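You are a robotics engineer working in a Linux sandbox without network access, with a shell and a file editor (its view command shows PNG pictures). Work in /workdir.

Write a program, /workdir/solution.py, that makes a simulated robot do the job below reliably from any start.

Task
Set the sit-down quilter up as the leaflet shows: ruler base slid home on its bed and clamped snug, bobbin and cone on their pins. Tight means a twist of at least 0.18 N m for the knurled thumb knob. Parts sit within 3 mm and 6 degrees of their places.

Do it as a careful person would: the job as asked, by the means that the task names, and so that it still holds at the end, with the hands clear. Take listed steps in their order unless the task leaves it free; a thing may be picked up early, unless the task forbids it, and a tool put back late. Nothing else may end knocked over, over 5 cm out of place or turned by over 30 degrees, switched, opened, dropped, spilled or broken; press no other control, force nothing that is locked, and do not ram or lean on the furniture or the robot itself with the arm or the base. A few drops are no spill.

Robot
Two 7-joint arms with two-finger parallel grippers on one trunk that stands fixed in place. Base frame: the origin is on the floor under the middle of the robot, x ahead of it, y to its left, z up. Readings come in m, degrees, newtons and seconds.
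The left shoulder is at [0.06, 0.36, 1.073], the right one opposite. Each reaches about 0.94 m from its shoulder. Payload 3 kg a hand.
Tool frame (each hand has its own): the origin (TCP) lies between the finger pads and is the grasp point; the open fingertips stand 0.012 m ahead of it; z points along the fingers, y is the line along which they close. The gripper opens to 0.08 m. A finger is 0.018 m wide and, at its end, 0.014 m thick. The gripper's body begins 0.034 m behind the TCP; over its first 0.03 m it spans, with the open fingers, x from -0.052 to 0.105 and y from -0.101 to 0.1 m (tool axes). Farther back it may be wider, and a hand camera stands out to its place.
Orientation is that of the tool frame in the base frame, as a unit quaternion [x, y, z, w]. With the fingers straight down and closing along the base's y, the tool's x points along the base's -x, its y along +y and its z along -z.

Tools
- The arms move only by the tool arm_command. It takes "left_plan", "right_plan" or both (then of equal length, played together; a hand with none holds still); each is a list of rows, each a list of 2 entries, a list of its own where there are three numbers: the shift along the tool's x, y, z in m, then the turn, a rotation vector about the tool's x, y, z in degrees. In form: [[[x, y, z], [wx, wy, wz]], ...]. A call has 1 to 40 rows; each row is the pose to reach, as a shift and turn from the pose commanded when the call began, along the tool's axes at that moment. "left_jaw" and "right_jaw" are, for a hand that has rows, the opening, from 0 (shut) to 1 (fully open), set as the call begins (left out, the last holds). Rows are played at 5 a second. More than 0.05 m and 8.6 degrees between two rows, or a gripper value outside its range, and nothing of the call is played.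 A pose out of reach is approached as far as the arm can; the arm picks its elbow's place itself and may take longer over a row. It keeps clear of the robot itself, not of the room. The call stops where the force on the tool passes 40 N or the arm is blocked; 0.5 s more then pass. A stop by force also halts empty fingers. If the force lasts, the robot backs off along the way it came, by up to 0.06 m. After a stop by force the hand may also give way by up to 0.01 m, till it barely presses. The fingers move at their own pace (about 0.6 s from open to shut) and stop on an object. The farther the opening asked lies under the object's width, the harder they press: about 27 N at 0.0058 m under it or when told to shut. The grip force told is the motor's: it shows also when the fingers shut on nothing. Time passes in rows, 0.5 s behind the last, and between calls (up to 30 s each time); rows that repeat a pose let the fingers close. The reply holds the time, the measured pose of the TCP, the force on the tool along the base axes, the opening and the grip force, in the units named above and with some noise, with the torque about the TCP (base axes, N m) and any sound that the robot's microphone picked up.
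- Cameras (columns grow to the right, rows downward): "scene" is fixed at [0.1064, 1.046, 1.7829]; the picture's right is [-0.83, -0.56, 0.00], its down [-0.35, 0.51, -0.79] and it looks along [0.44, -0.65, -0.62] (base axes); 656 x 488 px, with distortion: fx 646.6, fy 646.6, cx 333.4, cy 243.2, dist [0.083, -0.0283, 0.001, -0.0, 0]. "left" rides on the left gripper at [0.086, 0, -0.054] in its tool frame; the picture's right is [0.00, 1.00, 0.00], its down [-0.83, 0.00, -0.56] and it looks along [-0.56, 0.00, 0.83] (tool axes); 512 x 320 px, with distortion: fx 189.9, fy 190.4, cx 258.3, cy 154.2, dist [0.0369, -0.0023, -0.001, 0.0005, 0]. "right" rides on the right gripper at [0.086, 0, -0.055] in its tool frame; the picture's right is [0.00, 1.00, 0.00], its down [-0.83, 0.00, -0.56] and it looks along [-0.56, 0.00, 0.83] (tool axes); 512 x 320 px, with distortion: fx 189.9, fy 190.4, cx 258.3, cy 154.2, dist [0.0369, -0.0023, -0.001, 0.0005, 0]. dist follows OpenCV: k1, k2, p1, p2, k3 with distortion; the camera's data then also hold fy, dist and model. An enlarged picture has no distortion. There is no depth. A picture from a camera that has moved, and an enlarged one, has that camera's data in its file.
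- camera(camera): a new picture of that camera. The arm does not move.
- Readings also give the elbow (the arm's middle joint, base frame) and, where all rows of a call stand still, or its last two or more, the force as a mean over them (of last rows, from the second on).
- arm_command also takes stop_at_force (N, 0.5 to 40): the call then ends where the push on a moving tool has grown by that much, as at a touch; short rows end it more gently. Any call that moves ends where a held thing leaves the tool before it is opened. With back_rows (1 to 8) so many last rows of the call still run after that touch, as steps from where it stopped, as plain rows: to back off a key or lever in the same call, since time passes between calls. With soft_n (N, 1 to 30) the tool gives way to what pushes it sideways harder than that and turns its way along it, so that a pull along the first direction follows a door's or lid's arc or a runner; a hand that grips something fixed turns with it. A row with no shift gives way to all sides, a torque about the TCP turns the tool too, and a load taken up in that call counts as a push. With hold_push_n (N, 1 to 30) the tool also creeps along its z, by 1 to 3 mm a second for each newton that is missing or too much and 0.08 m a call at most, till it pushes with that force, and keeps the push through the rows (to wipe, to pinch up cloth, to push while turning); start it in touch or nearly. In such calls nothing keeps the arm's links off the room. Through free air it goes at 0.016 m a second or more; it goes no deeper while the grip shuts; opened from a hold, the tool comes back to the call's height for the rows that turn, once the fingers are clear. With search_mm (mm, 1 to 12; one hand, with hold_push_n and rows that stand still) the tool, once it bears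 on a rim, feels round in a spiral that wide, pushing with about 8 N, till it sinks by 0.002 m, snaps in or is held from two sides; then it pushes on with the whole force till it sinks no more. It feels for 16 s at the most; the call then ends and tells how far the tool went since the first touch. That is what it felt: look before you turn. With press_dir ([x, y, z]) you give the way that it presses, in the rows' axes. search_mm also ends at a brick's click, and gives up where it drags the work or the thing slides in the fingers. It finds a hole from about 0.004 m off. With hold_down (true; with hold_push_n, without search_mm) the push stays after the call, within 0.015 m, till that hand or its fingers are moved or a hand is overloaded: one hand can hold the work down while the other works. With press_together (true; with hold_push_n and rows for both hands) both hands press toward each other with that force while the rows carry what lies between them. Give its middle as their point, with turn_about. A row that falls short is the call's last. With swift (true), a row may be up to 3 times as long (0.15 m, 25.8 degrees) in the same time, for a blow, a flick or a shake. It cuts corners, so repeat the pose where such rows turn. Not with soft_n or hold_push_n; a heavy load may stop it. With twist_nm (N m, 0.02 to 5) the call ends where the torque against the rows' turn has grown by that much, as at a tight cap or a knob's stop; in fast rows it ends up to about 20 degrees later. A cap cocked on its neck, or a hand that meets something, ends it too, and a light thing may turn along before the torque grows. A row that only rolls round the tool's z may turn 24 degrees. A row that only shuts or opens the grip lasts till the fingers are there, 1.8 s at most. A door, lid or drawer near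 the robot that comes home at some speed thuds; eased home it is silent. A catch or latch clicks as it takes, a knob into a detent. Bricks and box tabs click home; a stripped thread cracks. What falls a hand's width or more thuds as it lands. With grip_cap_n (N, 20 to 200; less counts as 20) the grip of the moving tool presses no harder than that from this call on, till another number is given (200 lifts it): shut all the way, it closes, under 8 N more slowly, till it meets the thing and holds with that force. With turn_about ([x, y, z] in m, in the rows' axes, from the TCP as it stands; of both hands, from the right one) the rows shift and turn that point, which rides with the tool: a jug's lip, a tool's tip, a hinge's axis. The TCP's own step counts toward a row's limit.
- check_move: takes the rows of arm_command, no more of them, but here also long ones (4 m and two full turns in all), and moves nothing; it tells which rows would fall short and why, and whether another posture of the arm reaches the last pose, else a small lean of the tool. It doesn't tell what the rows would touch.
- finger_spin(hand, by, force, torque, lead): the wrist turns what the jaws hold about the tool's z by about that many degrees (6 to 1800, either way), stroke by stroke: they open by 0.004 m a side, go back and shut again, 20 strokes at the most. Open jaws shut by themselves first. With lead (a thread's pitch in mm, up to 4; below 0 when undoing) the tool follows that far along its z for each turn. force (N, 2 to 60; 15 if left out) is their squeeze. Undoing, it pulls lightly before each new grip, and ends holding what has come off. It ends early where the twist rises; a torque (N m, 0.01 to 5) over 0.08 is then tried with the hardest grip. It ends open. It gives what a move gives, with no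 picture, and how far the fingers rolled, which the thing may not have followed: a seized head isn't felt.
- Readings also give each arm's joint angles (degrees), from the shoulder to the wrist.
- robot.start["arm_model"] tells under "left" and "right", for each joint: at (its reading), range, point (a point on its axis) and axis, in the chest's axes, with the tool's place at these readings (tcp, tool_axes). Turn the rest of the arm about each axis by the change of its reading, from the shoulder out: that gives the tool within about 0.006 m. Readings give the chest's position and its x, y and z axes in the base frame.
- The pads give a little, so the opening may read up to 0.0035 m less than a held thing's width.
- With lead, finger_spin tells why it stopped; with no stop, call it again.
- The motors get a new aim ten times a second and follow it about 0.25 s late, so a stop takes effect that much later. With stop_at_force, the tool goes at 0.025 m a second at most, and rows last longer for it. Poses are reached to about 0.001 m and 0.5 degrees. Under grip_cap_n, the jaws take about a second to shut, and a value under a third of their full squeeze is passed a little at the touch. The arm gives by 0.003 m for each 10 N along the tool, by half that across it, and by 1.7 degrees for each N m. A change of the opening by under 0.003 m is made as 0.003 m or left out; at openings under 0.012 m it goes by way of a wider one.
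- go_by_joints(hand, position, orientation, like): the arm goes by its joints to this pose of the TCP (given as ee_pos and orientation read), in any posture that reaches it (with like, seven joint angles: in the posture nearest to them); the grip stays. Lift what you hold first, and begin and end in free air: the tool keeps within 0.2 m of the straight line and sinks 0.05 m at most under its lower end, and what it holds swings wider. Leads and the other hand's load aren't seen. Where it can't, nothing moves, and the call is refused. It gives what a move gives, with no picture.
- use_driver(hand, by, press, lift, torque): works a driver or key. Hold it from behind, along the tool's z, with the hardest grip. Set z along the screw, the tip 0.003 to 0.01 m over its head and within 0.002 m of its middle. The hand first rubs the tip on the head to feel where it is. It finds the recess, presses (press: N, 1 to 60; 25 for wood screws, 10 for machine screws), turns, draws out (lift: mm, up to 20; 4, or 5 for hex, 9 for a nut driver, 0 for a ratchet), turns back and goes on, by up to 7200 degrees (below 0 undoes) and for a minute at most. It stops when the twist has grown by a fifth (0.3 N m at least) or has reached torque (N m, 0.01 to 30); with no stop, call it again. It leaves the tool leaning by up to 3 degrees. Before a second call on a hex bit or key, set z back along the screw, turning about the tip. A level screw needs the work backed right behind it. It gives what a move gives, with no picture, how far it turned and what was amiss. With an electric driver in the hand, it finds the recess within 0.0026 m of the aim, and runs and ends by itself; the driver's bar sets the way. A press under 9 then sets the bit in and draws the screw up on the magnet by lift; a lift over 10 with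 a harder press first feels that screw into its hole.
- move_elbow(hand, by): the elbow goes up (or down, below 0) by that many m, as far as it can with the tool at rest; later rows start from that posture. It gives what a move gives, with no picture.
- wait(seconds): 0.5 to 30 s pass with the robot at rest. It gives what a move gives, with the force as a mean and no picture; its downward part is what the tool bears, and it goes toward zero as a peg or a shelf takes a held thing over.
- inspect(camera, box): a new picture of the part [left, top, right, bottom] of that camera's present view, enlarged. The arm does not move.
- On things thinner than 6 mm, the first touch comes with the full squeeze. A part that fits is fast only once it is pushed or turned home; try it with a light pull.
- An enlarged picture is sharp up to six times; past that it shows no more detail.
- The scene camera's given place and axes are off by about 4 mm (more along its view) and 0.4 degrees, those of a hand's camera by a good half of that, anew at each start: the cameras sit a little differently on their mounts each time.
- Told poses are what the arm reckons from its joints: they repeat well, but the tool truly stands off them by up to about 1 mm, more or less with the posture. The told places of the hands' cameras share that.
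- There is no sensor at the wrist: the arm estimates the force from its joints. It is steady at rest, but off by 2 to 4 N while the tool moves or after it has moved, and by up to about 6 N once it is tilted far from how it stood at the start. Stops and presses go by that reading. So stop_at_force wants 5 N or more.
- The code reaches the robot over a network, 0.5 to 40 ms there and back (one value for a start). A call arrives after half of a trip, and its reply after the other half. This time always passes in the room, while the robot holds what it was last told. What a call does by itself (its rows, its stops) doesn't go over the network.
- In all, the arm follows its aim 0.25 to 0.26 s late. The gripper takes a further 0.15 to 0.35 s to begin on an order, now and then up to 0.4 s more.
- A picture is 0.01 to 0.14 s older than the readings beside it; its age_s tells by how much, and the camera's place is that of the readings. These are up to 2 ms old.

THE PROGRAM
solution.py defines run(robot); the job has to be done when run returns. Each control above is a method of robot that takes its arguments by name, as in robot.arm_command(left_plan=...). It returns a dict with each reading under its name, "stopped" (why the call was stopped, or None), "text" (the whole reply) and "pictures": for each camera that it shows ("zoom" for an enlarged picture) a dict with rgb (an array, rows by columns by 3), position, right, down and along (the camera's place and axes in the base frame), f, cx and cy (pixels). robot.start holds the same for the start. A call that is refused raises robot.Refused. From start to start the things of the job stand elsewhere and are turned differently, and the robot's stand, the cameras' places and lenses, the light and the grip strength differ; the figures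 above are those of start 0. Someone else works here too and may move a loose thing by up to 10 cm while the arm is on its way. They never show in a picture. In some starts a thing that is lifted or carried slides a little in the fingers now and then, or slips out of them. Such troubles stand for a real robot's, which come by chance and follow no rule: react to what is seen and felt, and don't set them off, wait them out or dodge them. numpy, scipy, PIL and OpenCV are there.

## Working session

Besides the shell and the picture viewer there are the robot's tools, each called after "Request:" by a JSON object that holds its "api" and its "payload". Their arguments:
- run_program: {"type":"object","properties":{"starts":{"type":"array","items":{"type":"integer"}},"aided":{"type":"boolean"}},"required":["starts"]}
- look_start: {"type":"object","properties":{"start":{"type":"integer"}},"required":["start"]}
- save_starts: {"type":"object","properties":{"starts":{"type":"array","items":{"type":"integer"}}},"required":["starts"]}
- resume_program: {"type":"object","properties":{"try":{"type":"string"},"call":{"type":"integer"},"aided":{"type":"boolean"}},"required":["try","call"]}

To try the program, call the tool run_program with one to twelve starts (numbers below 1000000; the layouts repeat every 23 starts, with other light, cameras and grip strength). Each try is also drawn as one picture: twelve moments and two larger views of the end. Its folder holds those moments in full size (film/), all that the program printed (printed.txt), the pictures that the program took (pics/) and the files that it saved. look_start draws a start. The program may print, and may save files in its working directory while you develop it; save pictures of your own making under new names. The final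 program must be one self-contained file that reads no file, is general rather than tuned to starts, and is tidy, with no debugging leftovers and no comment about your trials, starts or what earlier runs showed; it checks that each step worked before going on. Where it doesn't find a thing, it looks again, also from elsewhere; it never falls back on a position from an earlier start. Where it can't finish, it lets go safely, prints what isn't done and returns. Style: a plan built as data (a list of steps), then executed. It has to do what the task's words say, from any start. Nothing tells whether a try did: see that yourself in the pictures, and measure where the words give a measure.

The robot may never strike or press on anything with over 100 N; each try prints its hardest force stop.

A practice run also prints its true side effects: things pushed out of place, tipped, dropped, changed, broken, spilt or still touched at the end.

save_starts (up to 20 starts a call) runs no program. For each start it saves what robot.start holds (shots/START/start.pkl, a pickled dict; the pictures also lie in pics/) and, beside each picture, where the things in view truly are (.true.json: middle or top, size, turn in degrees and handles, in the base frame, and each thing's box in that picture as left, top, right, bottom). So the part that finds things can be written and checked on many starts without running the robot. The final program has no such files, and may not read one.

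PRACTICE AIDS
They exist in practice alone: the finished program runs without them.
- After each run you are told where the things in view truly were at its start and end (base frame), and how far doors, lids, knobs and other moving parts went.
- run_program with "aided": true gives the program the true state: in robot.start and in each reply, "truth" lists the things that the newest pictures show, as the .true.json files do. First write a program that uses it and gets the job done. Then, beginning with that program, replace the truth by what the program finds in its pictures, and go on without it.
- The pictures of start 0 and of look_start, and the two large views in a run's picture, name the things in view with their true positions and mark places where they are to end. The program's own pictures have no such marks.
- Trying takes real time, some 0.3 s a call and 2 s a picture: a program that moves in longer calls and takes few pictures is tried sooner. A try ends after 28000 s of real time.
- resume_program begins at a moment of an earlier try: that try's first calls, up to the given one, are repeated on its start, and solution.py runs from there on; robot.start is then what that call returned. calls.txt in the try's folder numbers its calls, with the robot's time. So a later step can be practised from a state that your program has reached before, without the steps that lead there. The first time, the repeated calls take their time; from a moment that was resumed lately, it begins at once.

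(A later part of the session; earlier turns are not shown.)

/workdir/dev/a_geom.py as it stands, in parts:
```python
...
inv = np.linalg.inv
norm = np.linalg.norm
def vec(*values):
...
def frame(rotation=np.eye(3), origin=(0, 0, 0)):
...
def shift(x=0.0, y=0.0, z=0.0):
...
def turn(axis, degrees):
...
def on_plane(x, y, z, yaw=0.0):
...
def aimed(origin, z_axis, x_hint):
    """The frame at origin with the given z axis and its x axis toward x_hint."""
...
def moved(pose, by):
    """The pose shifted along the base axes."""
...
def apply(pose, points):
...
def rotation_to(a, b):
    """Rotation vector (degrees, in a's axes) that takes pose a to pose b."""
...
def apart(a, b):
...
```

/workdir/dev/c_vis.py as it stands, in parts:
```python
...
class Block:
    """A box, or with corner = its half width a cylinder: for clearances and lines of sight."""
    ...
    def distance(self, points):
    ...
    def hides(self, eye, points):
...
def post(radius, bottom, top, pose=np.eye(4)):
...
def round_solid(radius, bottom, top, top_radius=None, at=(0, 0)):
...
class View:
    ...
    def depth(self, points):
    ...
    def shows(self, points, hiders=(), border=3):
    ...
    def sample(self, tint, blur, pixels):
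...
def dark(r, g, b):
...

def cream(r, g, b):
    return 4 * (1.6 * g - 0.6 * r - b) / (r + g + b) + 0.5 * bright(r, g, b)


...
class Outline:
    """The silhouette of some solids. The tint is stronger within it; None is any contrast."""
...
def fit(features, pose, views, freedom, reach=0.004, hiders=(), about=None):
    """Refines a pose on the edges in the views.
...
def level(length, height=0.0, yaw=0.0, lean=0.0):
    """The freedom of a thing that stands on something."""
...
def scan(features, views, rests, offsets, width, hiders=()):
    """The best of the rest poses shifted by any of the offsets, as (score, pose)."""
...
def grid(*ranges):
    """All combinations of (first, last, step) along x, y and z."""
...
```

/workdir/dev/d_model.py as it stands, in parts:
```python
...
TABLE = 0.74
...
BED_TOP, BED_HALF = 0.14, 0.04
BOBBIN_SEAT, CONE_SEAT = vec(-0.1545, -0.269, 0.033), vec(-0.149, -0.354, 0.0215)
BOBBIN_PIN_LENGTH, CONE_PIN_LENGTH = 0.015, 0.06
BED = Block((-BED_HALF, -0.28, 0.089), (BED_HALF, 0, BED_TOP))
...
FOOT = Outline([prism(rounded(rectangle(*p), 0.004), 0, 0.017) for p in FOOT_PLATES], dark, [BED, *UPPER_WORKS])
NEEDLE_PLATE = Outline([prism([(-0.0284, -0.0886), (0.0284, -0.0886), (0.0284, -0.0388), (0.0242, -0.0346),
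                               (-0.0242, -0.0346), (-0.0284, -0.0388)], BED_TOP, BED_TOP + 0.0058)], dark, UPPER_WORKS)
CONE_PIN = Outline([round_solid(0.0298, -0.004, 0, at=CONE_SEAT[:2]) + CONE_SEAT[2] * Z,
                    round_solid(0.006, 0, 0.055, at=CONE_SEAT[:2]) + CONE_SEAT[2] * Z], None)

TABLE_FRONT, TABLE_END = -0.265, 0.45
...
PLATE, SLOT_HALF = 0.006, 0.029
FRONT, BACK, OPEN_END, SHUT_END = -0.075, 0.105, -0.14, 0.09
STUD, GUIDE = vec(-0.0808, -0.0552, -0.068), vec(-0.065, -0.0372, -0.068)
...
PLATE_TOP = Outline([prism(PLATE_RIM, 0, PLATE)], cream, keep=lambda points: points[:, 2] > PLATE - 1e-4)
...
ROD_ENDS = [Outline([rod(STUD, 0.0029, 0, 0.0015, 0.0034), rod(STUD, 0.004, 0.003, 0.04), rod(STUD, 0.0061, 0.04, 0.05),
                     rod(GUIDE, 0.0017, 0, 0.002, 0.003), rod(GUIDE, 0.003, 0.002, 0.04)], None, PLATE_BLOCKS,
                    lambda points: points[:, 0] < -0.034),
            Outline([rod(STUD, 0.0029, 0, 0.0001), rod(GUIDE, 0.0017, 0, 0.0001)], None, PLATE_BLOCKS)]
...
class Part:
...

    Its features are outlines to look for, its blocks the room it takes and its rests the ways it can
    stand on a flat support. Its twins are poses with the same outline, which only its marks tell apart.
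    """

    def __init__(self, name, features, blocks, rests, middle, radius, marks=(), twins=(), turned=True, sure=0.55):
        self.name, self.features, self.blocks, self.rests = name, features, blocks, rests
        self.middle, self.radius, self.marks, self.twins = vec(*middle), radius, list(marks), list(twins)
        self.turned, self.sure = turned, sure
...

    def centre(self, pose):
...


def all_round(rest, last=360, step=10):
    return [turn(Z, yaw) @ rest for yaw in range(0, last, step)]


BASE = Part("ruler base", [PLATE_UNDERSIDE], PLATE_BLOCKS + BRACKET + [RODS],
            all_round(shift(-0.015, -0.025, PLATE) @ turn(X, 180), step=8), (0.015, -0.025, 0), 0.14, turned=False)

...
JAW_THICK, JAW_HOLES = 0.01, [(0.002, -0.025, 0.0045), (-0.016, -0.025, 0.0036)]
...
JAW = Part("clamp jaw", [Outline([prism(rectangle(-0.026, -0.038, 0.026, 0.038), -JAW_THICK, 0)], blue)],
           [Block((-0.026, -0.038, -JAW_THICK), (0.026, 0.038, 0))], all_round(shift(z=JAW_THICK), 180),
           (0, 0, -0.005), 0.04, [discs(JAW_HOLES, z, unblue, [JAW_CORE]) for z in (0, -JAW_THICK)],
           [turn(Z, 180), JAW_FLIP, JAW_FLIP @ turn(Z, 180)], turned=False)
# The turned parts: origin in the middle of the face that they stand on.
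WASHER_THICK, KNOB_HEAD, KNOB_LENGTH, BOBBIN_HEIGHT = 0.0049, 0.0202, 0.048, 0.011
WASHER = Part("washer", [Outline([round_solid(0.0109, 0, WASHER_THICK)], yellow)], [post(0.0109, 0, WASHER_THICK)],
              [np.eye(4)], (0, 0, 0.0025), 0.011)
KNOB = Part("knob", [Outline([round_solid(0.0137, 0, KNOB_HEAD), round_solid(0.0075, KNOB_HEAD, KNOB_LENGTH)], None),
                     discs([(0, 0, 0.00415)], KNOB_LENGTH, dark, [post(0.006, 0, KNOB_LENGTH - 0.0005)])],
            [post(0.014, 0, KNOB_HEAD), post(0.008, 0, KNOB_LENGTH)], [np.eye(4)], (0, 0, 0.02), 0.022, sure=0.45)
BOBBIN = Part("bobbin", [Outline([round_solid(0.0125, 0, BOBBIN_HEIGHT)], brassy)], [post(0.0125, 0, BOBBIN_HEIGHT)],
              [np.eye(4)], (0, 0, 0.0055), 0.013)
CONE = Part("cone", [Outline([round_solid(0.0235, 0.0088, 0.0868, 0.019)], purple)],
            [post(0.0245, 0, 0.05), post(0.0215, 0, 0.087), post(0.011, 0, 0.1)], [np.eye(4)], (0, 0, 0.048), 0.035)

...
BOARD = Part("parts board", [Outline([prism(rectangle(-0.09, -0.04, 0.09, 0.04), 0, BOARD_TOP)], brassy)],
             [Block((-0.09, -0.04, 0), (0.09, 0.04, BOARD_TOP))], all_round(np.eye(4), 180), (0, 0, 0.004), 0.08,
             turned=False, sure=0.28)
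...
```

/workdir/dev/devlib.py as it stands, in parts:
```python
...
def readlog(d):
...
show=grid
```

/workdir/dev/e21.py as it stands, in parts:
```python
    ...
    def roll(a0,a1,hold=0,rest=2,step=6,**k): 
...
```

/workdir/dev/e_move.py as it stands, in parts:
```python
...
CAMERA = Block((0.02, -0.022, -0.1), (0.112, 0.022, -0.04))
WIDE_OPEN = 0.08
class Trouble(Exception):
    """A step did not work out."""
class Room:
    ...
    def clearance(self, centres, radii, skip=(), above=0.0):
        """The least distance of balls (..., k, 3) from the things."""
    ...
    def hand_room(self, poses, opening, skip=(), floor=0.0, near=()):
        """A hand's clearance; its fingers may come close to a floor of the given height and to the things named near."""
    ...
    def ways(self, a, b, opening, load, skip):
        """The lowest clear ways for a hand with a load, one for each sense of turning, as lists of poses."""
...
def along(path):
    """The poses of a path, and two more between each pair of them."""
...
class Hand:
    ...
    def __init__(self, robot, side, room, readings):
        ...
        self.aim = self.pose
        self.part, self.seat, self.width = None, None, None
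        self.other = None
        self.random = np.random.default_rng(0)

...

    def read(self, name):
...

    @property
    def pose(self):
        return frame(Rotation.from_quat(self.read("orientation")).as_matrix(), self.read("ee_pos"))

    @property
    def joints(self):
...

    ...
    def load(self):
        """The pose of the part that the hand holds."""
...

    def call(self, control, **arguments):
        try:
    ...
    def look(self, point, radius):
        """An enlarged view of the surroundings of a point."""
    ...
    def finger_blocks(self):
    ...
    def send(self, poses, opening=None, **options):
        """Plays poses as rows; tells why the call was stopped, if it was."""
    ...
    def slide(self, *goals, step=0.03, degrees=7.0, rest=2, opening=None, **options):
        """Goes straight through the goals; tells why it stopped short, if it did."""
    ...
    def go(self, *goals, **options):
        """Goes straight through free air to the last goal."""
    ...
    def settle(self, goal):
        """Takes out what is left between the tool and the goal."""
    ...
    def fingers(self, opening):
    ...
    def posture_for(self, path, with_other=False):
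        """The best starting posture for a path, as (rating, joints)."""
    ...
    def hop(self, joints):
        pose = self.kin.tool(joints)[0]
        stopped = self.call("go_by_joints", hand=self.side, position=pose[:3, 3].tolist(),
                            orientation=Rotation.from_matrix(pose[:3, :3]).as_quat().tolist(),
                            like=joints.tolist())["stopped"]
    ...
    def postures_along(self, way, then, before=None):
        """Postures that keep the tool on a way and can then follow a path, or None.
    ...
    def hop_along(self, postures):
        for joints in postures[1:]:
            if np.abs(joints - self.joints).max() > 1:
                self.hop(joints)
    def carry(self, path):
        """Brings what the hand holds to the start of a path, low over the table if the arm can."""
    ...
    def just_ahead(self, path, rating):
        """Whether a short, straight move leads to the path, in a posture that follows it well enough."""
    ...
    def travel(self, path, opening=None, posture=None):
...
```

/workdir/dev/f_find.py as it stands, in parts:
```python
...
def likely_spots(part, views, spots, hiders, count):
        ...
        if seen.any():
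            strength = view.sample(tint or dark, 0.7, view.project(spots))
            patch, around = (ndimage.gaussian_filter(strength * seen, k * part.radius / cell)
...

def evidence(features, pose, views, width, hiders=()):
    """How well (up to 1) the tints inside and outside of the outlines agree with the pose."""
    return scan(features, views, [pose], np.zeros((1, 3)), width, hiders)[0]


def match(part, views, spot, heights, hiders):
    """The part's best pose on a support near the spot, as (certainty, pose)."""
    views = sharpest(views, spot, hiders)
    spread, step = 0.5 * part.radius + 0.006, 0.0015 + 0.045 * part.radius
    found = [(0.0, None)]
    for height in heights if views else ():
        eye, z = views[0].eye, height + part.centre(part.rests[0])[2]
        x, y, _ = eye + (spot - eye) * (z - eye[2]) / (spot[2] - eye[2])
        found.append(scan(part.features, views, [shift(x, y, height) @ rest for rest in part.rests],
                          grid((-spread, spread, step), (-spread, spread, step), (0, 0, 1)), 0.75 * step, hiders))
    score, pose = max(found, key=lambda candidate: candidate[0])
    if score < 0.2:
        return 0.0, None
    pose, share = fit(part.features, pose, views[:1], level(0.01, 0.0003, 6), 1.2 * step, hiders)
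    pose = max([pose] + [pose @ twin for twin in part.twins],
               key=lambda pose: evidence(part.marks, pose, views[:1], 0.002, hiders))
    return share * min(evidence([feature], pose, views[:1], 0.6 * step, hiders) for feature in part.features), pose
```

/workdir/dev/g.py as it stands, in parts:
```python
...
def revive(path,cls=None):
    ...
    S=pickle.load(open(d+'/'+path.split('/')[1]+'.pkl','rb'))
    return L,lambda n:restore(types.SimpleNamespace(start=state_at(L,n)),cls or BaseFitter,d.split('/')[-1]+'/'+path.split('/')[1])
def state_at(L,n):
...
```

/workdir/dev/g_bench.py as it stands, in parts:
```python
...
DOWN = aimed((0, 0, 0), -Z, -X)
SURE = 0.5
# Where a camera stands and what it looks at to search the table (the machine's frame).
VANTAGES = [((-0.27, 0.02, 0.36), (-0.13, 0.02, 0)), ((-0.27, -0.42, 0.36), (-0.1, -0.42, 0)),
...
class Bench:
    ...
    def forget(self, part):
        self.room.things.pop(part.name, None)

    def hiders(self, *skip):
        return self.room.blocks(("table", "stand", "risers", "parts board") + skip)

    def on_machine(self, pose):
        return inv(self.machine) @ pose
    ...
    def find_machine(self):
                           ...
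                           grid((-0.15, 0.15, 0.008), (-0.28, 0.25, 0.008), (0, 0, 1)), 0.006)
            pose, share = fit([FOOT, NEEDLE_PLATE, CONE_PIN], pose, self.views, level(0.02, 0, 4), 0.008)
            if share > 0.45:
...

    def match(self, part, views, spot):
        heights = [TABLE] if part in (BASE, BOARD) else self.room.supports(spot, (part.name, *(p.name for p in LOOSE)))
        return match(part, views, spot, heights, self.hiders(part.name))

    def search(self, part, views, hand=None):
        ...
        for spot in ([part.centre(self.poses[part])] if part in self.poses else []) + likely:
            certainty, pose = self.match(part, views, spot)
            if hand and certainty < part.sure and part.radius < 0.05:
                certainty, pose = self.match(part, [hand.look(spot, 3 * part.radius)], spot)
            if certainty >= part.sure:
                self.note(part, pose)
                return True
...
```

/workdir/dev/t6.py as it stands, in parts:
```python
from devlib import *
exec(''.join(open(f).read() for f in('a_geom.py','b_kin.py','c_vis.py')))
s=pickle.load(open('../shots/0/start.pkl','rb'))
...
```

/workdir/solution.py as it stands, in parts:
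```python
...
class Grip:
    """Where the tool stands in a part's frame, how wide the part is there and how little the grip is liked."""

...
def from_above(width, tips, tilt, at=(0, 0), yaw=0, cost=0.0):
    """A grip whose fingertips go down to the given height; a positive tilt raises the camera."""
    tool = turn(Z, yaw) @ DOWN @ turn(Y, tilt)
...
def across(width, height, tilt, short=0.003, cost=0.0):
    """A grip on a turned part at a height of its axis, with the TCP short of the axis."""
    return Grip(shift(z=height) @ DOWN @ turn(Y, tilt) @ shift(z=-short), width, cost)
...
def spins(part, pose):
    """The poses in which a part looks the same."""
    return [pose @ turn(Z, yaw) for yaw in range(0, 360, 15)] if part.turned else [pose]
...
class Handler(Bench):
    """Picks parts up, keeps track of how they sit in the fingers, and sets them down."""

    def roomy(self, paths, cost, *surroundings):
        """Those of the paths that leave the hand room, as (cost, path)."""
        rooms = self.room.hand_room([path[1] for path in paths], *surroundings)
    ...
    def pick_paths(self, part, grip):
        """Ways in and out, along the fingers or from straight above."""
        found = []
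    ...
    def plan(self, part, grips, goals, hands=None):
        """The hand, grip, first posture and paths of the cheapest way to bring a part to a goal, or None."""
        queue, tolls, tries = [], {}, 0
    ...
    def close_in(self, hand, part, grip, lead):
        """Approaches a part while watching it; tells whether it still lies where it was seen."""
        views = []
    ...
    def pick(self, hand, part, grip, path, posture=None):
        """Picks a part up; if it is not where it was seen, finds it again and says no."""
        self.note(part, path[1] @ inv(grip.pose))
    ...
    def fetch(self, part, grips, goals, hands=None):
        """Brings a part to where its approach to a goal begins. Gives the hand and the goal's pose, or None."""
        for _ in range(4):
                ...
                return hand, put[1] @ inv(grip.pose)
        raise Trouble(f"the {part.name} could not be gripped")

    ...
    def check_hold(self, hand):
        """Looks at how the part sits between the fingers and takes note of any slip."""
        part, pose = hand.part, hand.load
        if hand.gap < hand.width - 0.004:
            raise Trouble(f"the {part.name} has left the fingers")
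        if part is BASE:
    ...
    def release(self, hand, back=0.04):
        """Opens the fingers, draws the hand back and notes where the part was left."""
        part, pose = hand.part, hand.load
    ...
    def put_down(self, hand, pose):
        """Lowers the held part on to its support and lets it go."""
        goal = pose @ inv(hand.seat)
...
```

```bash
cd /workdir/dev; grep '^S' ../runs/031_start0/trace.txt | cut -c1-140; grep -v '^\[\|^S\|stopped in' ../runs/031_start0/trace.txt | head
```

```text
S 0 1.5 0.4 -19.7 [-0.14 -0.18  0.12] stopped in row 2 (
S 0 1.5 0.5 -18.6 [-0.19 -0.02  0.  ] stopped in row 3 (
S 0 1.5 0.6 19.2 [-0.37 -0.19 -0.01] None
S 0 1.5 0.7 19.4 [-0.22 -0.01  0.2 ] None
S 0 1.5 0.85 19.3 [-0.52  0.13  0.18] None
S 0 1.5 1.0 19.7 [-0.35  0.17  0.1 ] None
S 0 5 0.4 -16.1 [-0.01 -0.07  0.46] stopped in row 3 (
S 0 5 0.5 19.5 [-0.37 -0.17  0.11] None
S 0 5 0.6 -11.3 [-0.19 -0.26  0.17] stopped in row 4 (
S 0 5 0.7 19.3 [-0.47 -0.01  0.09] None
S 0 5 0.85 19.4 [-0.4  -0.03  0.12] None
S 0 5 1.0 19.4 [-0.28 -0.3   0.24] None
S free 0.3 21.8 None
S free 0.35 21.9 None
S free 0.4 21.6 None
S free 0.45 21.7 None
S free 0.3 21.8 None
S free 0.35 21.7 None
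S free 0.4 21.7 None
S free 0.45 21.7 None
S free 0.3 21.5 None
S free 0.35 22.0 None
S free 0.4 22.0 None
S free 0.45 21.7 None
S free 0.3 22.0 None
S free 0.35 21.7 None
S free 0.4 21.7 None
S free 0.45 22.0 None
```

```bash
cd /workdir/dev; grep -n "hold\|close\|rods\|plan\|SAVED" ../runs/024_start0/trace.txt | cut -c1-200;  grep -n "hold\|close\|rods\|plan" ../runs/023_start0/trace.txt ../runs/022_start0/trace.txt | cut -c1-200; python3 - <<'P'
import devlib as D
L=D.readlog(24); z=[(i,r['pictures']['zoom']['rgb']) for i,(nm,k,r) in enumerate(L) if nm=='inspect' and k['camera']!='scene']
print([i for i,_ in z]); D.show([p for _,p in z[:8]],4)
P
```

```text
1:plan knob left 0.07 1 9 [ 0.6837  0.0016 -0.7298] [0.7298 0.0008 0.6837] [ 0.682  -0.0005 -0.7314] [ 0.7314 -0.0006  0.682 ]
4:  close knob 0.63 0.69 [ 0.0001  0.0028 -0.0006]
6:  close knob 0.67 0.71 [-0.0005 -0.     -0.0003]
10:  hold knob 0.74 [-0.0198  0.0927 -0.0104] [-0. -0.  0.] 0.86 [ 0.4836  0.1529 -0.6944] [-0.1  2.1  0.1]
20:  hold knob 0.65 [0.0334 0.0279 0.049 ] [-0. -0. -0.] 0.79 [ 1.3064  0.1359 -0.925 ] [-0.1  2.5  0.1]
25:  rods 2 0.9 [ 0.1515  0.3576 -0.1688] [ 0.     -0.      0.0632]
26:  hold knob 0.64 [ 0.0788 -0.1712  0.0533] [ 0.1  0.  -0. ] 0.81 [ 1.0266 -0.1272 -0.88  ] [ 0.   2.3 -0. ]
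28:SAVED held at call 28
32:SAVED state at call 31
../runs/023_start0/trace.txt:1:plan washer left 0.34 2 24 [ 0.3318 -0.3321 -0.8829] [-0.624   0.6246 -0.4695] [ 0.8829 -0.0007 -0.4695] [ 0.4695 -0.0004  0.8829]
../runs/023_start0/trace.txt:7:  close washer 0.94 0.99 [ 0.0007  0.0002 -0.0007]
../runs/023_start0/trace.txt:9:  close washer 0.89 0.97 [-0.0002  0.0002  0.0002]
../runs/023_start0/trace.txt:13:  hold washer 0.26 [ 0.0676 -0.0056  0.0811] [-0.  0.  0.] 0.60 [ 0.0855  0.0186 -0.3274] [ 0.  2. -0.]
../runs/023_start0/trace.txt:38:  hold washer 0.73 [0.1072 0.0079 0.1285] [ 0.  0. -0.] 0.96 [-0.2494 -0.0248 -0.0001] [ 0.2 -2.1 -0.1]
../runs/023_start0/trace.txt:44:  rods 2 0.94 [0.2942 0.1876 0.041 ] [ 0.     -0.      0.0707]
../runs/023_start0/trace.txt:45:  hold washer 0.94 [ 0.0367 -0.001   0.0428] [ 0. -0. -0.] 0.94 [ 0.1587  0.0125 -0.0396] [ 0.2 -0.  -0.1]
../runs/022_start0/trace.txt:1:plan clamp jaw left 0.4 1 11 [-0.3    -0.1642 -0.9397] [ 0.8243  0.4512 -0.342 ] [ 0.9397 -0.0007 -0.342 ] [ 0.342  -0.0003  0.9397]
../runs/022_start0/trace.txt:7:  close clamp jaw 1.0 1.0 [ 0.0005  0.0001 -0.0005]
../runs/022_start0/trace.txt:9:  close clamp jaw 0.94 0.99 [-0.0001 -0.0001 -0.    ]
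../runs/022_start0/trace.txt:14:  hold clamp jaw 0.96 [-0.0906 -0.0082 -0.0574] [ 0. -0.  0.] 0.98 [-0.2951 -0.0368 -0.0779] [ 0.1 -0.4 -0. ]
../runs/022_start0/trace.txt:26:  hold clamp jaw 0.34 [-0.0095 -0.0124 -0.0244] [ 0. -0.  0.] 0.94 [ 0.7402 -0.0107  0.5633] [ 0.2 -1.9 -0.2]
../runs/022_start0/trace.txt:32:  rods 2 0.78 [ 0.2166  0.0542 -0.1052] [-0.      0.      0.1064]
../runs/022_start0/trace.txt:33:  hold clamp jaw 0.95 [0.0813 0.0049 0.0331] [ 0. -0. -0.] 0.93 [ 0.2321  0.0292 -0.0701] [ 0.1  0.  -0. ]
[3, 5, 9, 19, 21, 24, 26, 28, 30]
```

View /workdir/pics/a.png

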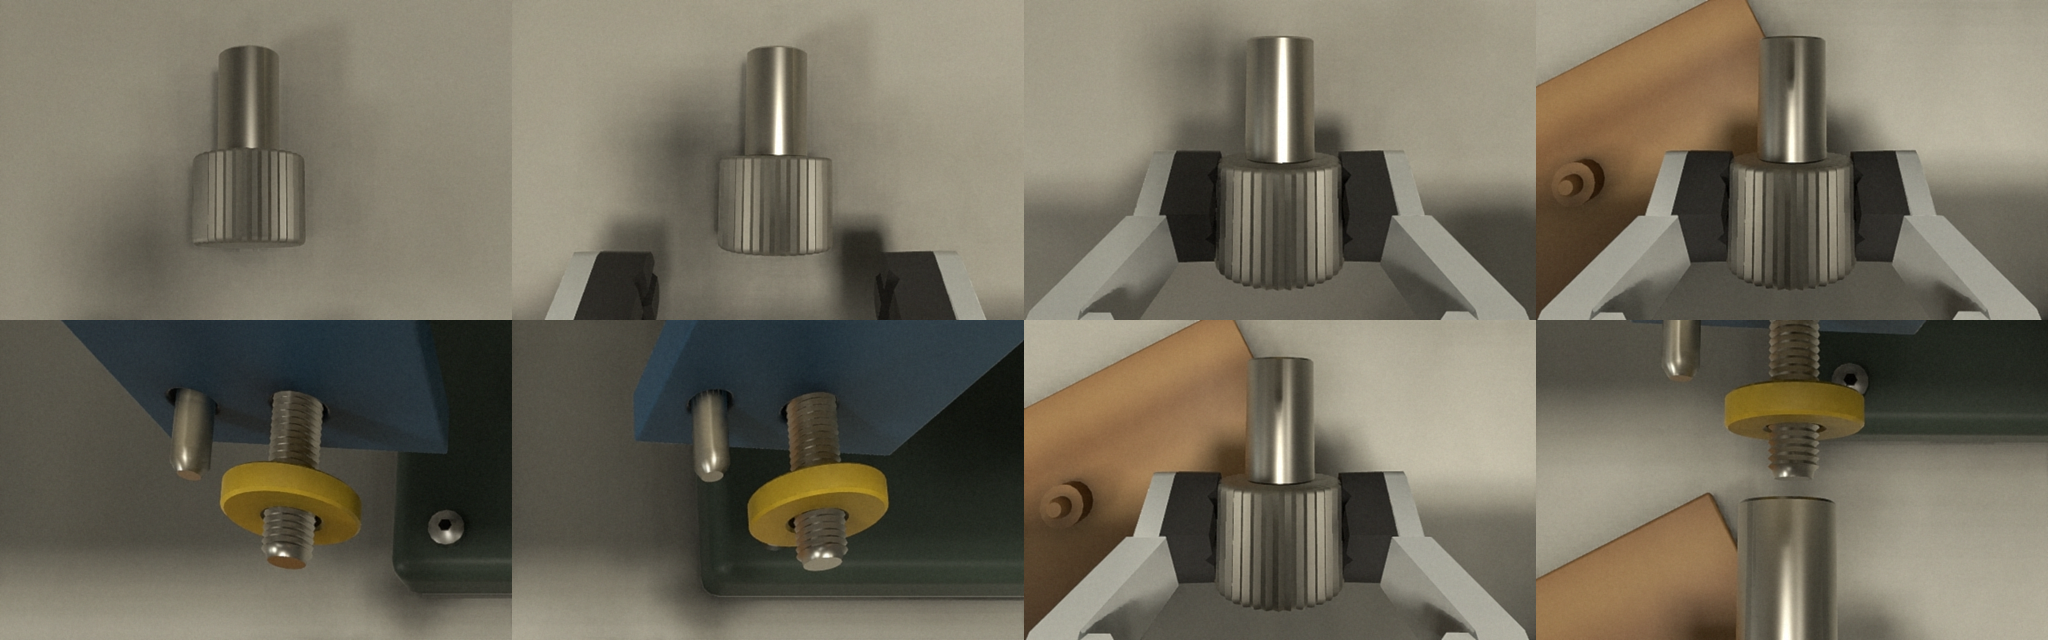

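```bash
cd /workdir/dev
ls ../runs/005_start0/pics; python3 - <<'P'
import glob,numpy as np,devlib as D
from PIL import Image
f=sorted(glob.glob('/workdir/runs/005_start0/pics/*zoom*.png'))
D.show([np.array(Image.open(x).convert('RGB')) for x in f[:6]],3)
P
```

```text
000_left.json
000_left.png
000_right.json
000_right.png
000_scene.json
000_scene.png
002_zoom.json
002_zoom.png
003_zoom.json
003_zoom.png
004_zoom.json
004_zoom.png
005_zoom.json
005_zoom.png
006_zoom.json
006_zoom.png
008_zoom.json
008_zoom.png
009_zoom.json
009_zoom.png
010_zoom.json
010_zoom.png
011_zoom.json
011_zoom.png
012_zoom.json
012_zoom.png
015_zoom.json
015_zoom.png
016_zoom.json
016_zoom.png
017_zoom.json
017_zoom.png
018_zoom.json
018_zoom.png
019_zoom.json
019_zoom.png
025_zoom.json
025_zoom.png
026_zoom.json
026_zoom.png
028_zoom.json
028_zoom.png
029_zoom.json
029_zoom.png
031_zoom.json
031_zoom.png
032_zoom.json
032_zoom.png
035_zoom.json
035_zoom.png
036_zoom.json
036_zoom.png
```

View /workdir/pics/a.png

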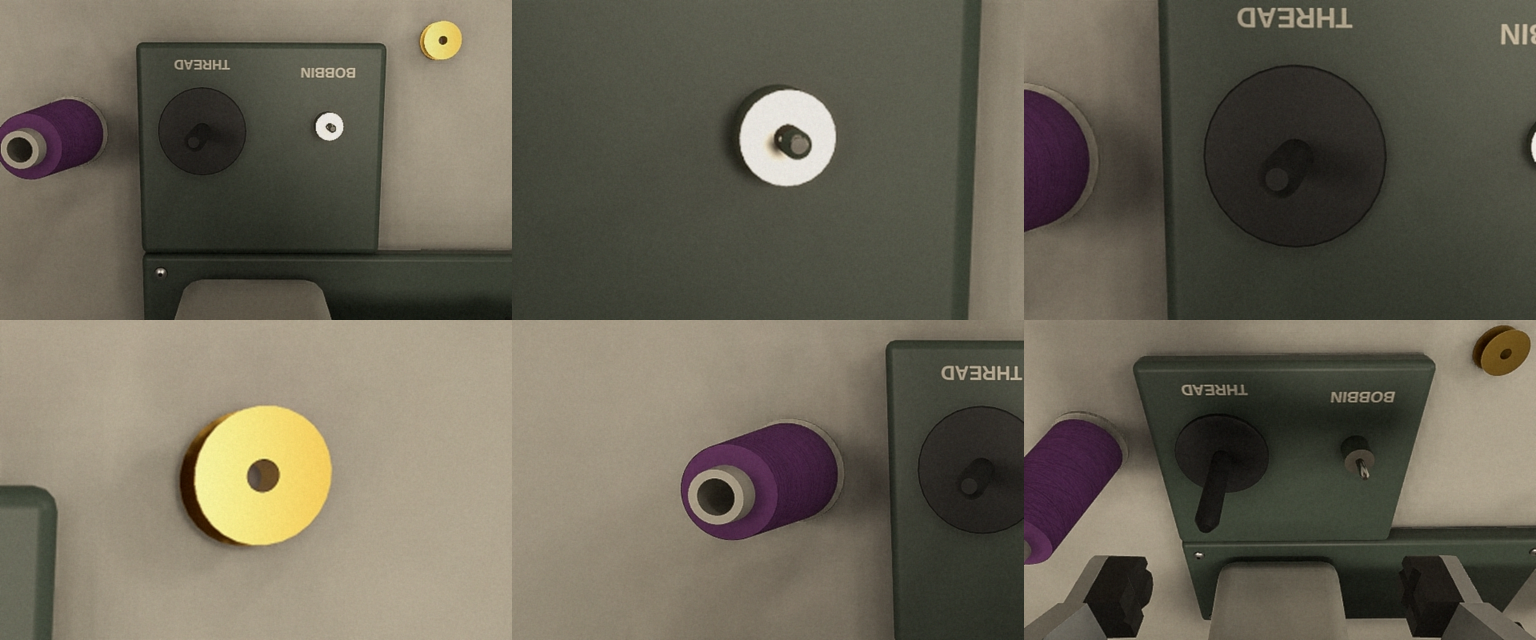

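```bash
cd /workdir/dev; cat > t36.py <<'E'
exec(open('g.py').read())
V=[V4(5,i,np.eye(4)) for i in (3,8,9,10,11,12,15,16,17,18,19)]
M=on_plane(0.83,0.208,TABLE,0)
c=apply(M,BOBBIN_SEAT)
V=[v for v in V if v.shows(c,(),40) and v.f/v.depth(c)>2500]
print(len(V),[round(v.f/v.depth(c)) for v in V])
def make(p):
    q={k:v/1000 for k,v in p.items()}
    return [Outline([round_solid(q['r'],-q['h'],0),round_solid(q['p'],0,q['l']-0.002),round_solid(q['p'],q['l']-0.002,q['l'],q['t'])],None),
            Outline([round_solid(q['r'],-0.0001,0)],None,[post(q['p'],0.0001,q['l'])]),Outline([round_solid(q['t'],q['l'],q['l']+0.0001)],None)],shift(*c)@shift(q['x'],q['y'],q['z'])
p=bundle(make,dict(r=9,h=15,p=2.5,l=15,t=1.7,x=0,y=0,z=0),V,reaches=(14,10,6,4,3,2.5))
F,P=make(p); dots(V,F,P,3)
E
python3 t36.py
```

```text
3 [5321, 5430, 5515]
share 0.74 r=9.08±0.04 h=15.97±0.23 p=2.24±0.19 l=13.84±0.24 t=2.15±0.13 x=-0.77±0.06 y=-1.66±0.04 z=1.00±0.12
```

View /workdir/pics/a.png

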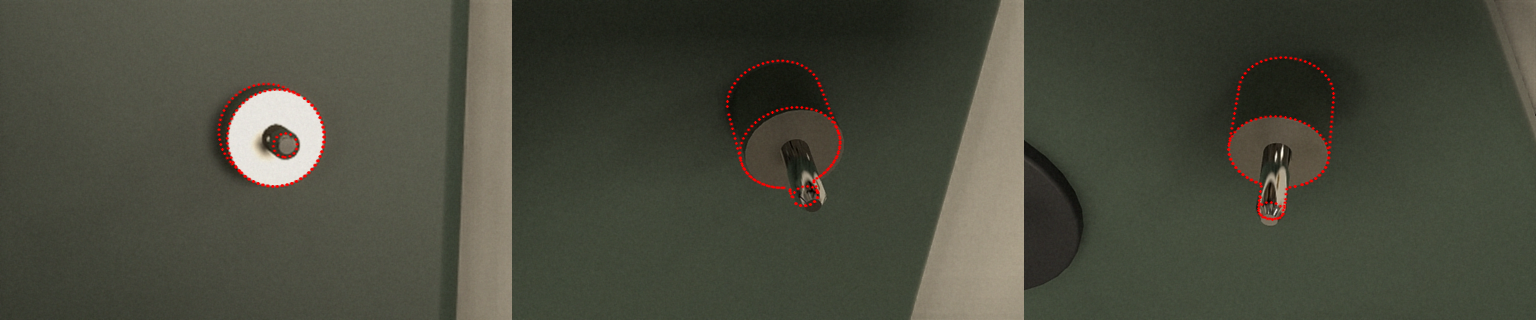

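```bash
cd /workdir/dev; cat t34.py | head -30; cat t27.py | head -40; python3 - <<'P'
exec(open('g.py').read())
S=pickle.load(open('survey.pkl','rb'))
print(S[0].keys(), S[0]['T'])
P
```

```text
exec(open('g.py').read())
L,mk=revive('020/state',ClampFitter); J=mk(41); B=J.poses[BASE]
print({p.name:np.round(J.on_machine(P)[:3,3],4) for p,P in J.poses.items()}, J.on_machine(J.poses[JAW])[:3,:3])
def why(J,path,opening,skip):
    out={}
    for name in J.room.things:
        if name not in skip:
            r=J.room.hand_room(along(path),opening,[n for n in J.room.things if n!=name]).min()
            if r<0.02: out[name]=round(float(r),4)
    return out
goal=Goal(B@PLACES[JAW],-0.058*B[:3,0],(BASE.name,'machine'))
for g in FITTING_GRIPS[JAW]:
    at=J.poses[JAW]@g.pose
    print(len(J.pick_paths(JAW,g)),len(J.put_paths(JAW,g,[goal])),why(J,[at@shift(z=-.075),at],g.opening,(JAW.name,)),why(J,goal.path(g.pose),0.064,(JAW.name,)))
from g import *
import time
S=pickle.load(open('survey.pkl','rb'))
for s in map(int,sys.argv[1:]):
    M=on_plane(*S[s]['M'][:2,3],TABLE,yaw_of(S[s]['M']))
    vs=[View(*v) for v in S[s]['vs']]
    hid=[b.at(M) for b in MACHINE_BLOCKS+REGULATOR+[LEAFLET]]
    T=S[s]['T']
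    for part,key,hs in ((BASE,'base',[0]),(BOARD,'washer',[0]),(JAW,'jaw',[0,.016]),(WASHER,'washer',[0,.016]),(KNOB,'knob',[0,.008]),(BOBBIN,'bobbin',[0]),(CONE,'cone',[0])):
        t=time.time()
        xs,ys=np.meshgrid(np.arange(-0.26,0.16,0.004),np.arange(-0.6,0.44,0.004))
        spots=apply(M,np.stack([xs,ys,0*xs+hs[-1]+part.centre(part.rests[0])[2]],-1))
        res=[match(part,vs,p,[TABLE+h for h in hs],hid) for p in likely_spots(part,vs,spots,hid,8 if part is KNOB else 5)]
        o=''
        for c,P in res:
            if P is None: o+=' -'; continue
            e=(part.centre(P)-T[key]['centre'])*1e3 if key in T else vec(999,999,999)
            o+=f" {c:.2f}"+(f"*({e[0]:.0f},{e[1]:.0f},{e[2]:.0f}"+(f",{wrap(yaw_of(P)-T[key]['yaw']):.0f},{P[2,2]:.0f}" if part is JAW else '')+")" if norm(e[:2])<25 else '')
        print(s,key if part is not BOARD else 'board',o,'%.1fs'%(time.time()-t))
dict_keys(['M', 'T', 'vs', 'B']) {'base': {'name': 'slotted ruler base', 'centre': [0.759, 0.491, 0.783], 'size': [0.23, 0.087, 0.186], 'yaw': 82.0, 'tilt': 90, 'foot_top_z': [0.74, 0.827], 'box': [144, 339, 287, 455]}, 'jaw': {'name': 'clamp jaw', 'centre': [0.649, 0.255, 0.761], 'size': [0.052, 0.076, 0.01], 'yaw': -62.0, 'tilt': 0, 'foot_top_z': [0.756, 0.766], 'box': [312, 326, 350, 350]}, 'washer': {'name': 'thrust washer', 'centre': [0.68, 0.195, 0.758], 'size': [0.022, 0.021, 0.005], 'yaw': -62.0, 'tilt': 0, 'foot_top_z': [0.756, 0.761], 'box': [329, 313, 340, 321]}, 'bobbin': {'name': 'brass bobbin', 'centre': [0.618, 0.018, 0.745], 'size': [0.025, 0.025, 0.011], 'yaw': -83.0, 'tilt': 0, 'foot_top_z': [0.74, 0.751], 'box': [392, 283, 404, 293]}, 'cone': {'name': 'quilting thread cone', 'centre': [0.682, -0.239, 0.79], 'size': [0.049, 0.049, 0.1], 'yaw': 164.0, 'tilt':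 0, 'foot_top_z': [0.74, 0.84], 'box': [418, 222, 435, 234]}, 'knob': {'name': 'knurled thumb knob', 'centre': [0.704, 0.149, 0.772], 'size': [0.028, 0.028, 0.049], 'yaw': -62.0, 'tilt': 180, 'foot_top_z': [0.748, 0.797], 'box': [331, 286, 344, 308]}}
```

```bash
cd /workdir/dev; cat > t37.py <<'E'
exec(open('g.py').read())
S=pickle.load(open('survey.pkl','rb'))
import matplotlib; matplotlib.use('Agg'); import matplotlib.pyplot as plt
E
python3 t37.py 2>&1 | tail -1; python3 - <<'P'
exec(open('g.py').read())
S=pickle.load(open('survey.pkl','rb'))
for s in range(12):
    M=S[s]['M']; T=S[s]['T']
    print(s,'M(%.2f,%.3f)'%tuple(M[:2,3]),' '.join('%s(%d,%d%s)'%(k,*((np.array(T[k]['centre'])-M[:3,3])[:2]*1000),',%d'%T[k]['yaw'] if k in('base','jaw') else '') for k in ('base','jaw','washer','knob','bobbin','cone') if k in T))
print(S[0]['B'])
P
```

```text
ModuleNotFoundError: No module named 'matplotlib'
0 M(0.83,0.206) base(-71,284,82) jaw(-181,48,-62) washer(-150,-11) knob(-126,-57) bobbin(-212,-188) cone(-148,-445)
1 M(0.78,0.111) base(-24,233,94) jaw(-118,30,-112) washer(-144,-31) knob(-164,-79) bobbin(-228,-199) cone(-134,-458)
2 M(0.78,0.109) base(-81,267,108) jaw(-163,-42,-92) washer(-166,-109) knob(-168,-160) bobbin(-57,93) cone(29,-556)
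3 M(0.78,0.106) base(-17,289,86) jaw(-175,54,-72) washer(-155,-9) knob(-139,-59) bobbin(72,-53) cone(-165,-185)
4 M(0.78,0.107) base(-84,267,75) jaw(-96,10,-96) washer(-103,-56) knob(-108,-108) bobbin(-47,97) cone(-197,-496)
5 M(0.78,0.309) base(-78,275,121) jaw(-155,12,-108) washer(-175,-51) knob(-191,-101) bobbin(-187,-188) cone(57,-461)
6 M(0.78,0.109) base(-34,251,68) jaw(-126,9,-91) washer(-127,-57) knob(-128,-109) bobbin(-76,-183) cone(11,-493)
7 M(0.78,0.106) base(-58,240,87) jaw(-197,11,-90) washer(-197,-55) knob(-197,-107) bobbin(-76,-58) cone(-183,-198)
8 M(0.88,0.056) base(-41,266,98) jaw(-145,1,-113) washer(-171,-60) knob(-192,-108) bobbin(-94,-205) cone(-94,-515)
9 M(0.78,0.005) base(-108,238,89) jaw(-187,55,-90) washer(-187,-11) knob(-187,-63) bobbin(-96,-110) cone(-161,-146)
10 M(0.78,0.157) base(-107,259,116) jaw(-114,57,-88) washer(-112,-9) knob(-110,-61) bobbin(76,-377) cone(-94,-197)
11 M(0.78,0.107) base(-14,261,110) jaw(-119,-18,-88) washer(-116,-85) knob(-114,-137) bobbin(97,40) cone(-41,-477)
[[ 0.9895 -0.1447 -0.0004  0.7451]
 [-0.1447 -0.9895 -0.0009  0.4657]
 [-0.0002  0.0009 -1.      0.7458]
 [ 0.      0.      0.      1.    ]]
```

```bash
cd /workdir/dev; mkdir -p old; cp [a-z]_*.py old/; python3 - <<'P'
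import re
def sub(f,a,b,n=1):
    s=open(f).read(); assert s.count(a)>=1,(f,a); open(f,'w').write(s.replace(a,b) if n==0 else s.replace(a,b,n))
# model
sub('d_model.py','BOBBIN_PIN_LENGTH, CONE_PIN_LENGTH = 0.015, 0.06','BOBBIN_PIN_LENGTH, CONE_PIN_LENGTH = 0.017, 0.06')
sub('d_model.py','''CONE_PIN = Outline([round_solid(0.0298, -0.004, 0, at=CONE_SEAT[:2]) + CONE_SEAT[2] * Z,
                    round_solid(0.006, 0, 0.055, at=CONE_SEAT[:2]) + CONE_SEAT[2] * Z], None)
''','''CONE_PIN = [Outline([round_solid(0.0298, -0.004, 0) + CONE_SEAT, round_solid(0.006, 0, 0.055) + CONE_SEAT], None)]
BOBBIN_PIN = [Outline([round_solid(0.009, bottom, 0) + BOBBIN_SEAT], None,
                      [post(0.003, 0.0002, BOBBIN_PIN_LENGTH, shift(*BOBBIN_SEAT))]) for bottom in (-0.015, -0.0001)]
''')
sub('d_model.py','''    Its features are outlines to look for, its blocks the room it takes and its rests the ways it can
    stand on a flat support. Its twins are poses with the same outline, which only its marks tell apart.
    """

    def __init__(self, name, features, blocks, rests, middle, radius, marks=(), twins=(), turned=True, sure=0.55):
        self.name, self.features, self.blocks, self.rests = name, features, blocks, rests
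''','''    Its features are outlines to look for and its blocks the room it takes. Each of its stances lists
    the poses in which it rests on one side. Its twins are poses with the same outline, which only its
    marks tell apart.
    """

    def __init__(self, name, features, blocks, stances, middle, radius, marks=(), twins=(), turned=True, sure=0.55):
        self.name, self.features, self.blocks, self.stances = name, features, blocks, stances
''')
sub('d_model.py','''def all_round(rest, last=360, step=10):
    return [turn(Z, yaw) @ rest for yaw in range(0, last, step)]
''','''def all_round(rest, last=360, step=10):
    return [turn(Z, yaw) @ rest for yaw in range(0, last, step)]


UPRIGHT = [np.eye(4)]
''')
sub('d_model.py','all_round(shift(-0.015, -0.025, PLATE) @ turn(X, 180), step=8)','[all_round(shift(-0.015, -0.025, PLATE) @ turn(X, 180), step=8)]')
sub('d_model.py','all_round(shift(z=JAW_THICK), 180)','[all_round(shift(z=JAW_THICK), 180)]')
sub('d_model.py','all_round(np.eye(4), 180)','[all_round(np.eye(4), 180)]')
sub('d_model.py','''0.0202, 0.048, 0.011
''','''0.0202, 0.048, 0.011
KNOB_LYING, CONE_LYING = shift(-0.02, 0, 0.0137) @ turn(Y, 90), shift(-0.048, 0, 0.0245) @ turn(Y, 93.5)
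''')
sub('d_model.py','[np.eye(4)], (0, 0, 0.0025)','[UPRIGHT], (0, 0, 0.0025)')
sub('d_model.py','''KNOB_LENGTH)], [np.eye(4)], (0, 0, 0.02), 0.022, sure=0.45)''','''KNOB_LENGTH)], [UPRIGHT, all_round(KNOB_LYING)],
            (0, 0, 0.02), 0.022, sure=0.45)''')
sub('d_model.py','[np.eye(4)], (0, 0, 0.0055)','[UPRIGHT], (0, 0, 0.0055)')
sub('d_model.py','''post(0.011, 0, 0.1)], [np.eye(4)], (0, 0, 0.048), 0.035)''','''post(0.011, 0, 0.1)], [UPRIGHT, all_round(CONE_LYING)],
            (0, 0, 0.048), 0.035)''')
sub('c_vis.py','''def cream(r, g, b):''','''def busy(r, g, b):
    return 4 * np.hypot(*np.gradient(dark(r, g, b)))


def cream(r, g, b):''')
# finder
sub('f_find.py','view.sample(tint or dark, 0.7','view.sample(tint or busy, 0.7')
s=open('f_find.py').read()
s=s[:s.index('def evidence(')]+'''def evidence(features, pose, views, width, hiders=()):
    """How well (up to 1) the tints inside and outside of the outlines agree with the pose."""
    return scan(features, views, [pose], np.zeros((1, 3)), width, hiders)[0]


def match(part, stance, views, spot, heights, hiders):
    """The part's best pose of a stance, on a support near the spot, as (certainty, pose)."""
    views = sharpest(views, spot, hiders)
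    spread, step = 0.5 * part.radius + 0.006, 0.0015 + 0.045 * part.radius
    found = [(0.0, None)]
    for height in heights if views else ():
        eye, z = views[0].eye, height + part.centre(stance[0])[2]
        x, y, _ = eye + (spot - eye) * (z - eye[2]) / (spot[2] - eye[2])
        found.append(scan(part.features, views, [shift(x, y, height) @ rest for rest in stance],
                          grid((-spread, spread, step), (-spread, spread, step), (0, 0, 1)), 0.75 * step, hiders))
    score, pose = max(found, key=lambda candidate: candidate[0])
    if score < 0.2:
        return 0.0, None
    freedom = level(0.01, 0.0003, 6 if len(stance) > 1 else 0)
    pose, share = fit(part.features, pose, views[:1], freedom, 1.2 * step, hiders)
    pose = max([pose] + [pose @ twin for twin in part.twins],
               key=lambda pose: evidence(part.marks, pose, views[:1], 0.002, hiders))
    features = part.features if stance is UPRIGHT else part.features[:1]
    return share * min(evidence([feature], pose, views[:1], 0.6 * step, hiders) for feature in features), pose
'''
open('f_find.py','w').write(s)
sub('g_bench.py','[FOOT, NEEDLE_PLATE, CONE_PIN]','[FOOT, NEEDLE_PLATE, *CONE_PIN]')
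sub('g_bench.py','''        return match(part, views, spot, heights, self.hiders(part.name))
''','''        for stance in part.stances[:None if part in self.poses else 1]:
            certainty, pose = match(part, stance, views, spot, heights, self.hiders(part.name))
            print("    match", part.name, np.round(spot, 3), round(certainty, 2))  # dev
            if certainty >= part.sure:
                return pose
        return None
''')
sub('g_bench.py','''    def match(self, part, views, spot):
''','''    def match(self, part, views, spot):
        """The part's pose if the views show it near the spot. Only a part that was seen before may have toppled."""
''')
sub('g_bench.py','part.centre(part.rests[0])[2]','part.centre(part.stances[0][0])[2]')
sub('g_bench.py','''            certainty, pose = self.match(part, views, spot)
            if hand and certainty < part.sure and part.radius < 0.05:
                certainty, pose = self.match(part, [hand.look(spot, 3 * part.radius)], spot)
            if certainty >= part.sure:
''','''            pose = self.match(part, views, spot)
            if pose is None and hand and part.radius < 0.05:
                pose = self.match(part, [hand.look(spot, 3 * part.radius)], spot)
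            if pose is not None:
''')
sub('g_bench.py','''        self.room.things.pop(part.name, None)
''','''        self.room.things.pop(part.name, None)

    def locate(self, part):
        if part.name not in self.room.things:
            self.find(part)
''')
sub('g_bench.py','SURE = 0.5\n','')
# hand
sub('e_move.py','''        self.part, self.seat, self.width = None, None, None
''','''        self.part, self.seat, self.width, self.trail = None, None, None, []
''')
sub('e_move.py','''    def call(self, control''','''    @property
    def holding(self):
        return self.part is not None and self.gap > self.width - 0.004

    def call(self, control''')
sub('e_move.py','''        pose = self.kin.tool(joints)[0]
        stopped = self.call("go_by''','''        pose = self.kin.tool(joints)[0]
        self.trail.append(self.joints)
        stopped = self.call("go_by''')
sub('e_move.py','''        for joints in postures[1:]:
''','''        for joints in postures:
''')
P
cat > h_handle.py <<'E'


# ---------------------------------------------------------------- taking and setting down

class Grip:
    """Where the tool stands in a part's frame, how wide the part is there and how little the grip is liked."""

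    def __init__(self, pose, width, cost=0.0):
        self.pose, self.width, self.cost = pose, width, cost
        self.opening = min(max(width + 0.018, 0.036), WIDE_OPEN)


def from_above(width, tips, tilt, at=(0, 0), yaw=0, cost=0.0):
    """A grip whose fingertips go down to the given height; a positive tilt raises the camera."""
    tool = turn(Z, yaw) @ DOWN @ turn(Y, tilt)
    anchor = apply(tool, (-0.006 * np.sin(np.radians(2 * tilt)), 0, 0.012))
    lowest = apply(tool, [(x, 0, 0.012) for x in (-0.009, 0.009)])[:, 2].min()
    return Grip(moved(tool, (at[0] - anchor[0], at[1] - anchor[1], tips - lowest)), width, cost + abs(tilt) / 200)


def across(width, height, tilt, short=0.003, cost=0.0):
    """A grip on a turned part at a height of its axis, with the TCP short of the axis."""
    return Grip(shift(z=height) @ DOWN @ turn(Y, tilt) @ shift(z=-short), width, cost)


class Goal:
    """A pose for a part.

    lead is the way back from it to where its approach begins, near names the things that it is fitted to,
    and twist is how far it must be possible to turn it there about its axis.
    """

    def __init__(self, pose, lead=0.03 * Z, near=(), twist=0):
        self.pose, self.lead, self.near, self.twist = pose, lead, near, twist

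    def path(self, pose, grip):
        at = pose @ grip.pose
        twisted = [pose @ turn(Z, k * self.twist) @ grip.pose for k in (-1, 1, 0) if self.twist]
        return [moved(at, self.lead), at, *twisted, at @ shift(z=-0.04)]


TILTS = (0, 15, -15, 30, -28, 45, -45, 60)
CARRY_GRIPS = {
    BOBBIN: [from_above(0.025, 0.0012, tilt) for tilt in TILTS],
    WASHER: [from_above(0.0218, 0.0008, tilt) for tilt in TILTS[:5]],
    KNOB: [from_above(0.015, KNOB_HEAD + 0.008, tilt) for tilt in TILTS] + [
        across(0.015, 0.037, 70, 0.002), across(0.028, 0.01, 90), across(0.028, 0.01, -90)],
    CONE: [from_above(0.0216, 0.0885, tilt) for tilt in TILTS],
    JAW: [from_above(0.052, 0.0012 - JAW_THICK, tilt, (0, y), yaw, abs(y) * 5)
          for tilt in TILTS[:6] for yaw in (90, -90) for y in (0, -0.02, 0.02)]}


def spins(part, pose):
    """The poses in which a part looks the same."""
    return [pose @ turn(Z, yaw) for yaw in range(0, 360, 15)] if part.turned else [pose]


def underside(part, pose):
    return min(block.at(pose).bottom for block in part.blocks)


class Handler(Bench):
    """Picks parts up, keeps track of how they sit in the fingers, and sets them down."""

    def roomy(self, paths, cost, *surroundings):
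        """Those of the paths that leave the hand room, as (cost, path)."""
        rooms = self.room.hand_room([path[1] for path in paths], *surroundings)
        kept = np.flatnonzero(rooms > 0.003)
        if len(kept):
            rooms[kept] = self.room.hand_room([along(paths[i]) for i in kept], *surroundings).min(1)
        return [(cost + max(1 - room / 0.014, 0), path) for path, room in zip(paths, rooms) if room > 0.003]

    def pick_paths(self, part, grip):
        """Ways in and out, along the fingers or from straight above."""
        found, floor = [], underside(part, self.poses[part])
        for upright in (0, 1):
            paths = []
            for pose in spins(part, self.poses[part]):
                at = pose @ grip.pose
                back = Z if upright else -at[:3, 2]
                paths.append([moved(at, 0.07 * back), at, moved(at, 0.015 * Z), moved(at, 0.015 * Z + 0.025 * back)])
            found += self.roomy(paths, 0.15 * upright, grip.opening, (part.name,), floor, ("risers",))
        return found

    def put_paths(self, part, grip, goals):
        found = []
        for goal in goals:
            paths = [goal.path(pose, grip) for pose in spins(part, goal.pose)]
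            floor = underside(part, goal.pose) if goal.lead[2] > 0.01 else TABLE
            found += self.roomy(paths, 0, grip.width + 0.012, (part.name,), floor, goal.near)
        return found

    def plan(self, part, grips, goals, hands=None):
        """The hand, grip, first posture and paths of the cheapest way to bring a part to a goal, or None."""
        queue, tolls, tries = [], {}, 0
        for grip in grips:
            picks = self.pick_paths(part, grip)
            puts = self.put_paths(part, grip, goals) if picks else []
            for (pick_cost, pick), (put_cost, put), hand in itertools.product(picks, puts, hands or self.hands):
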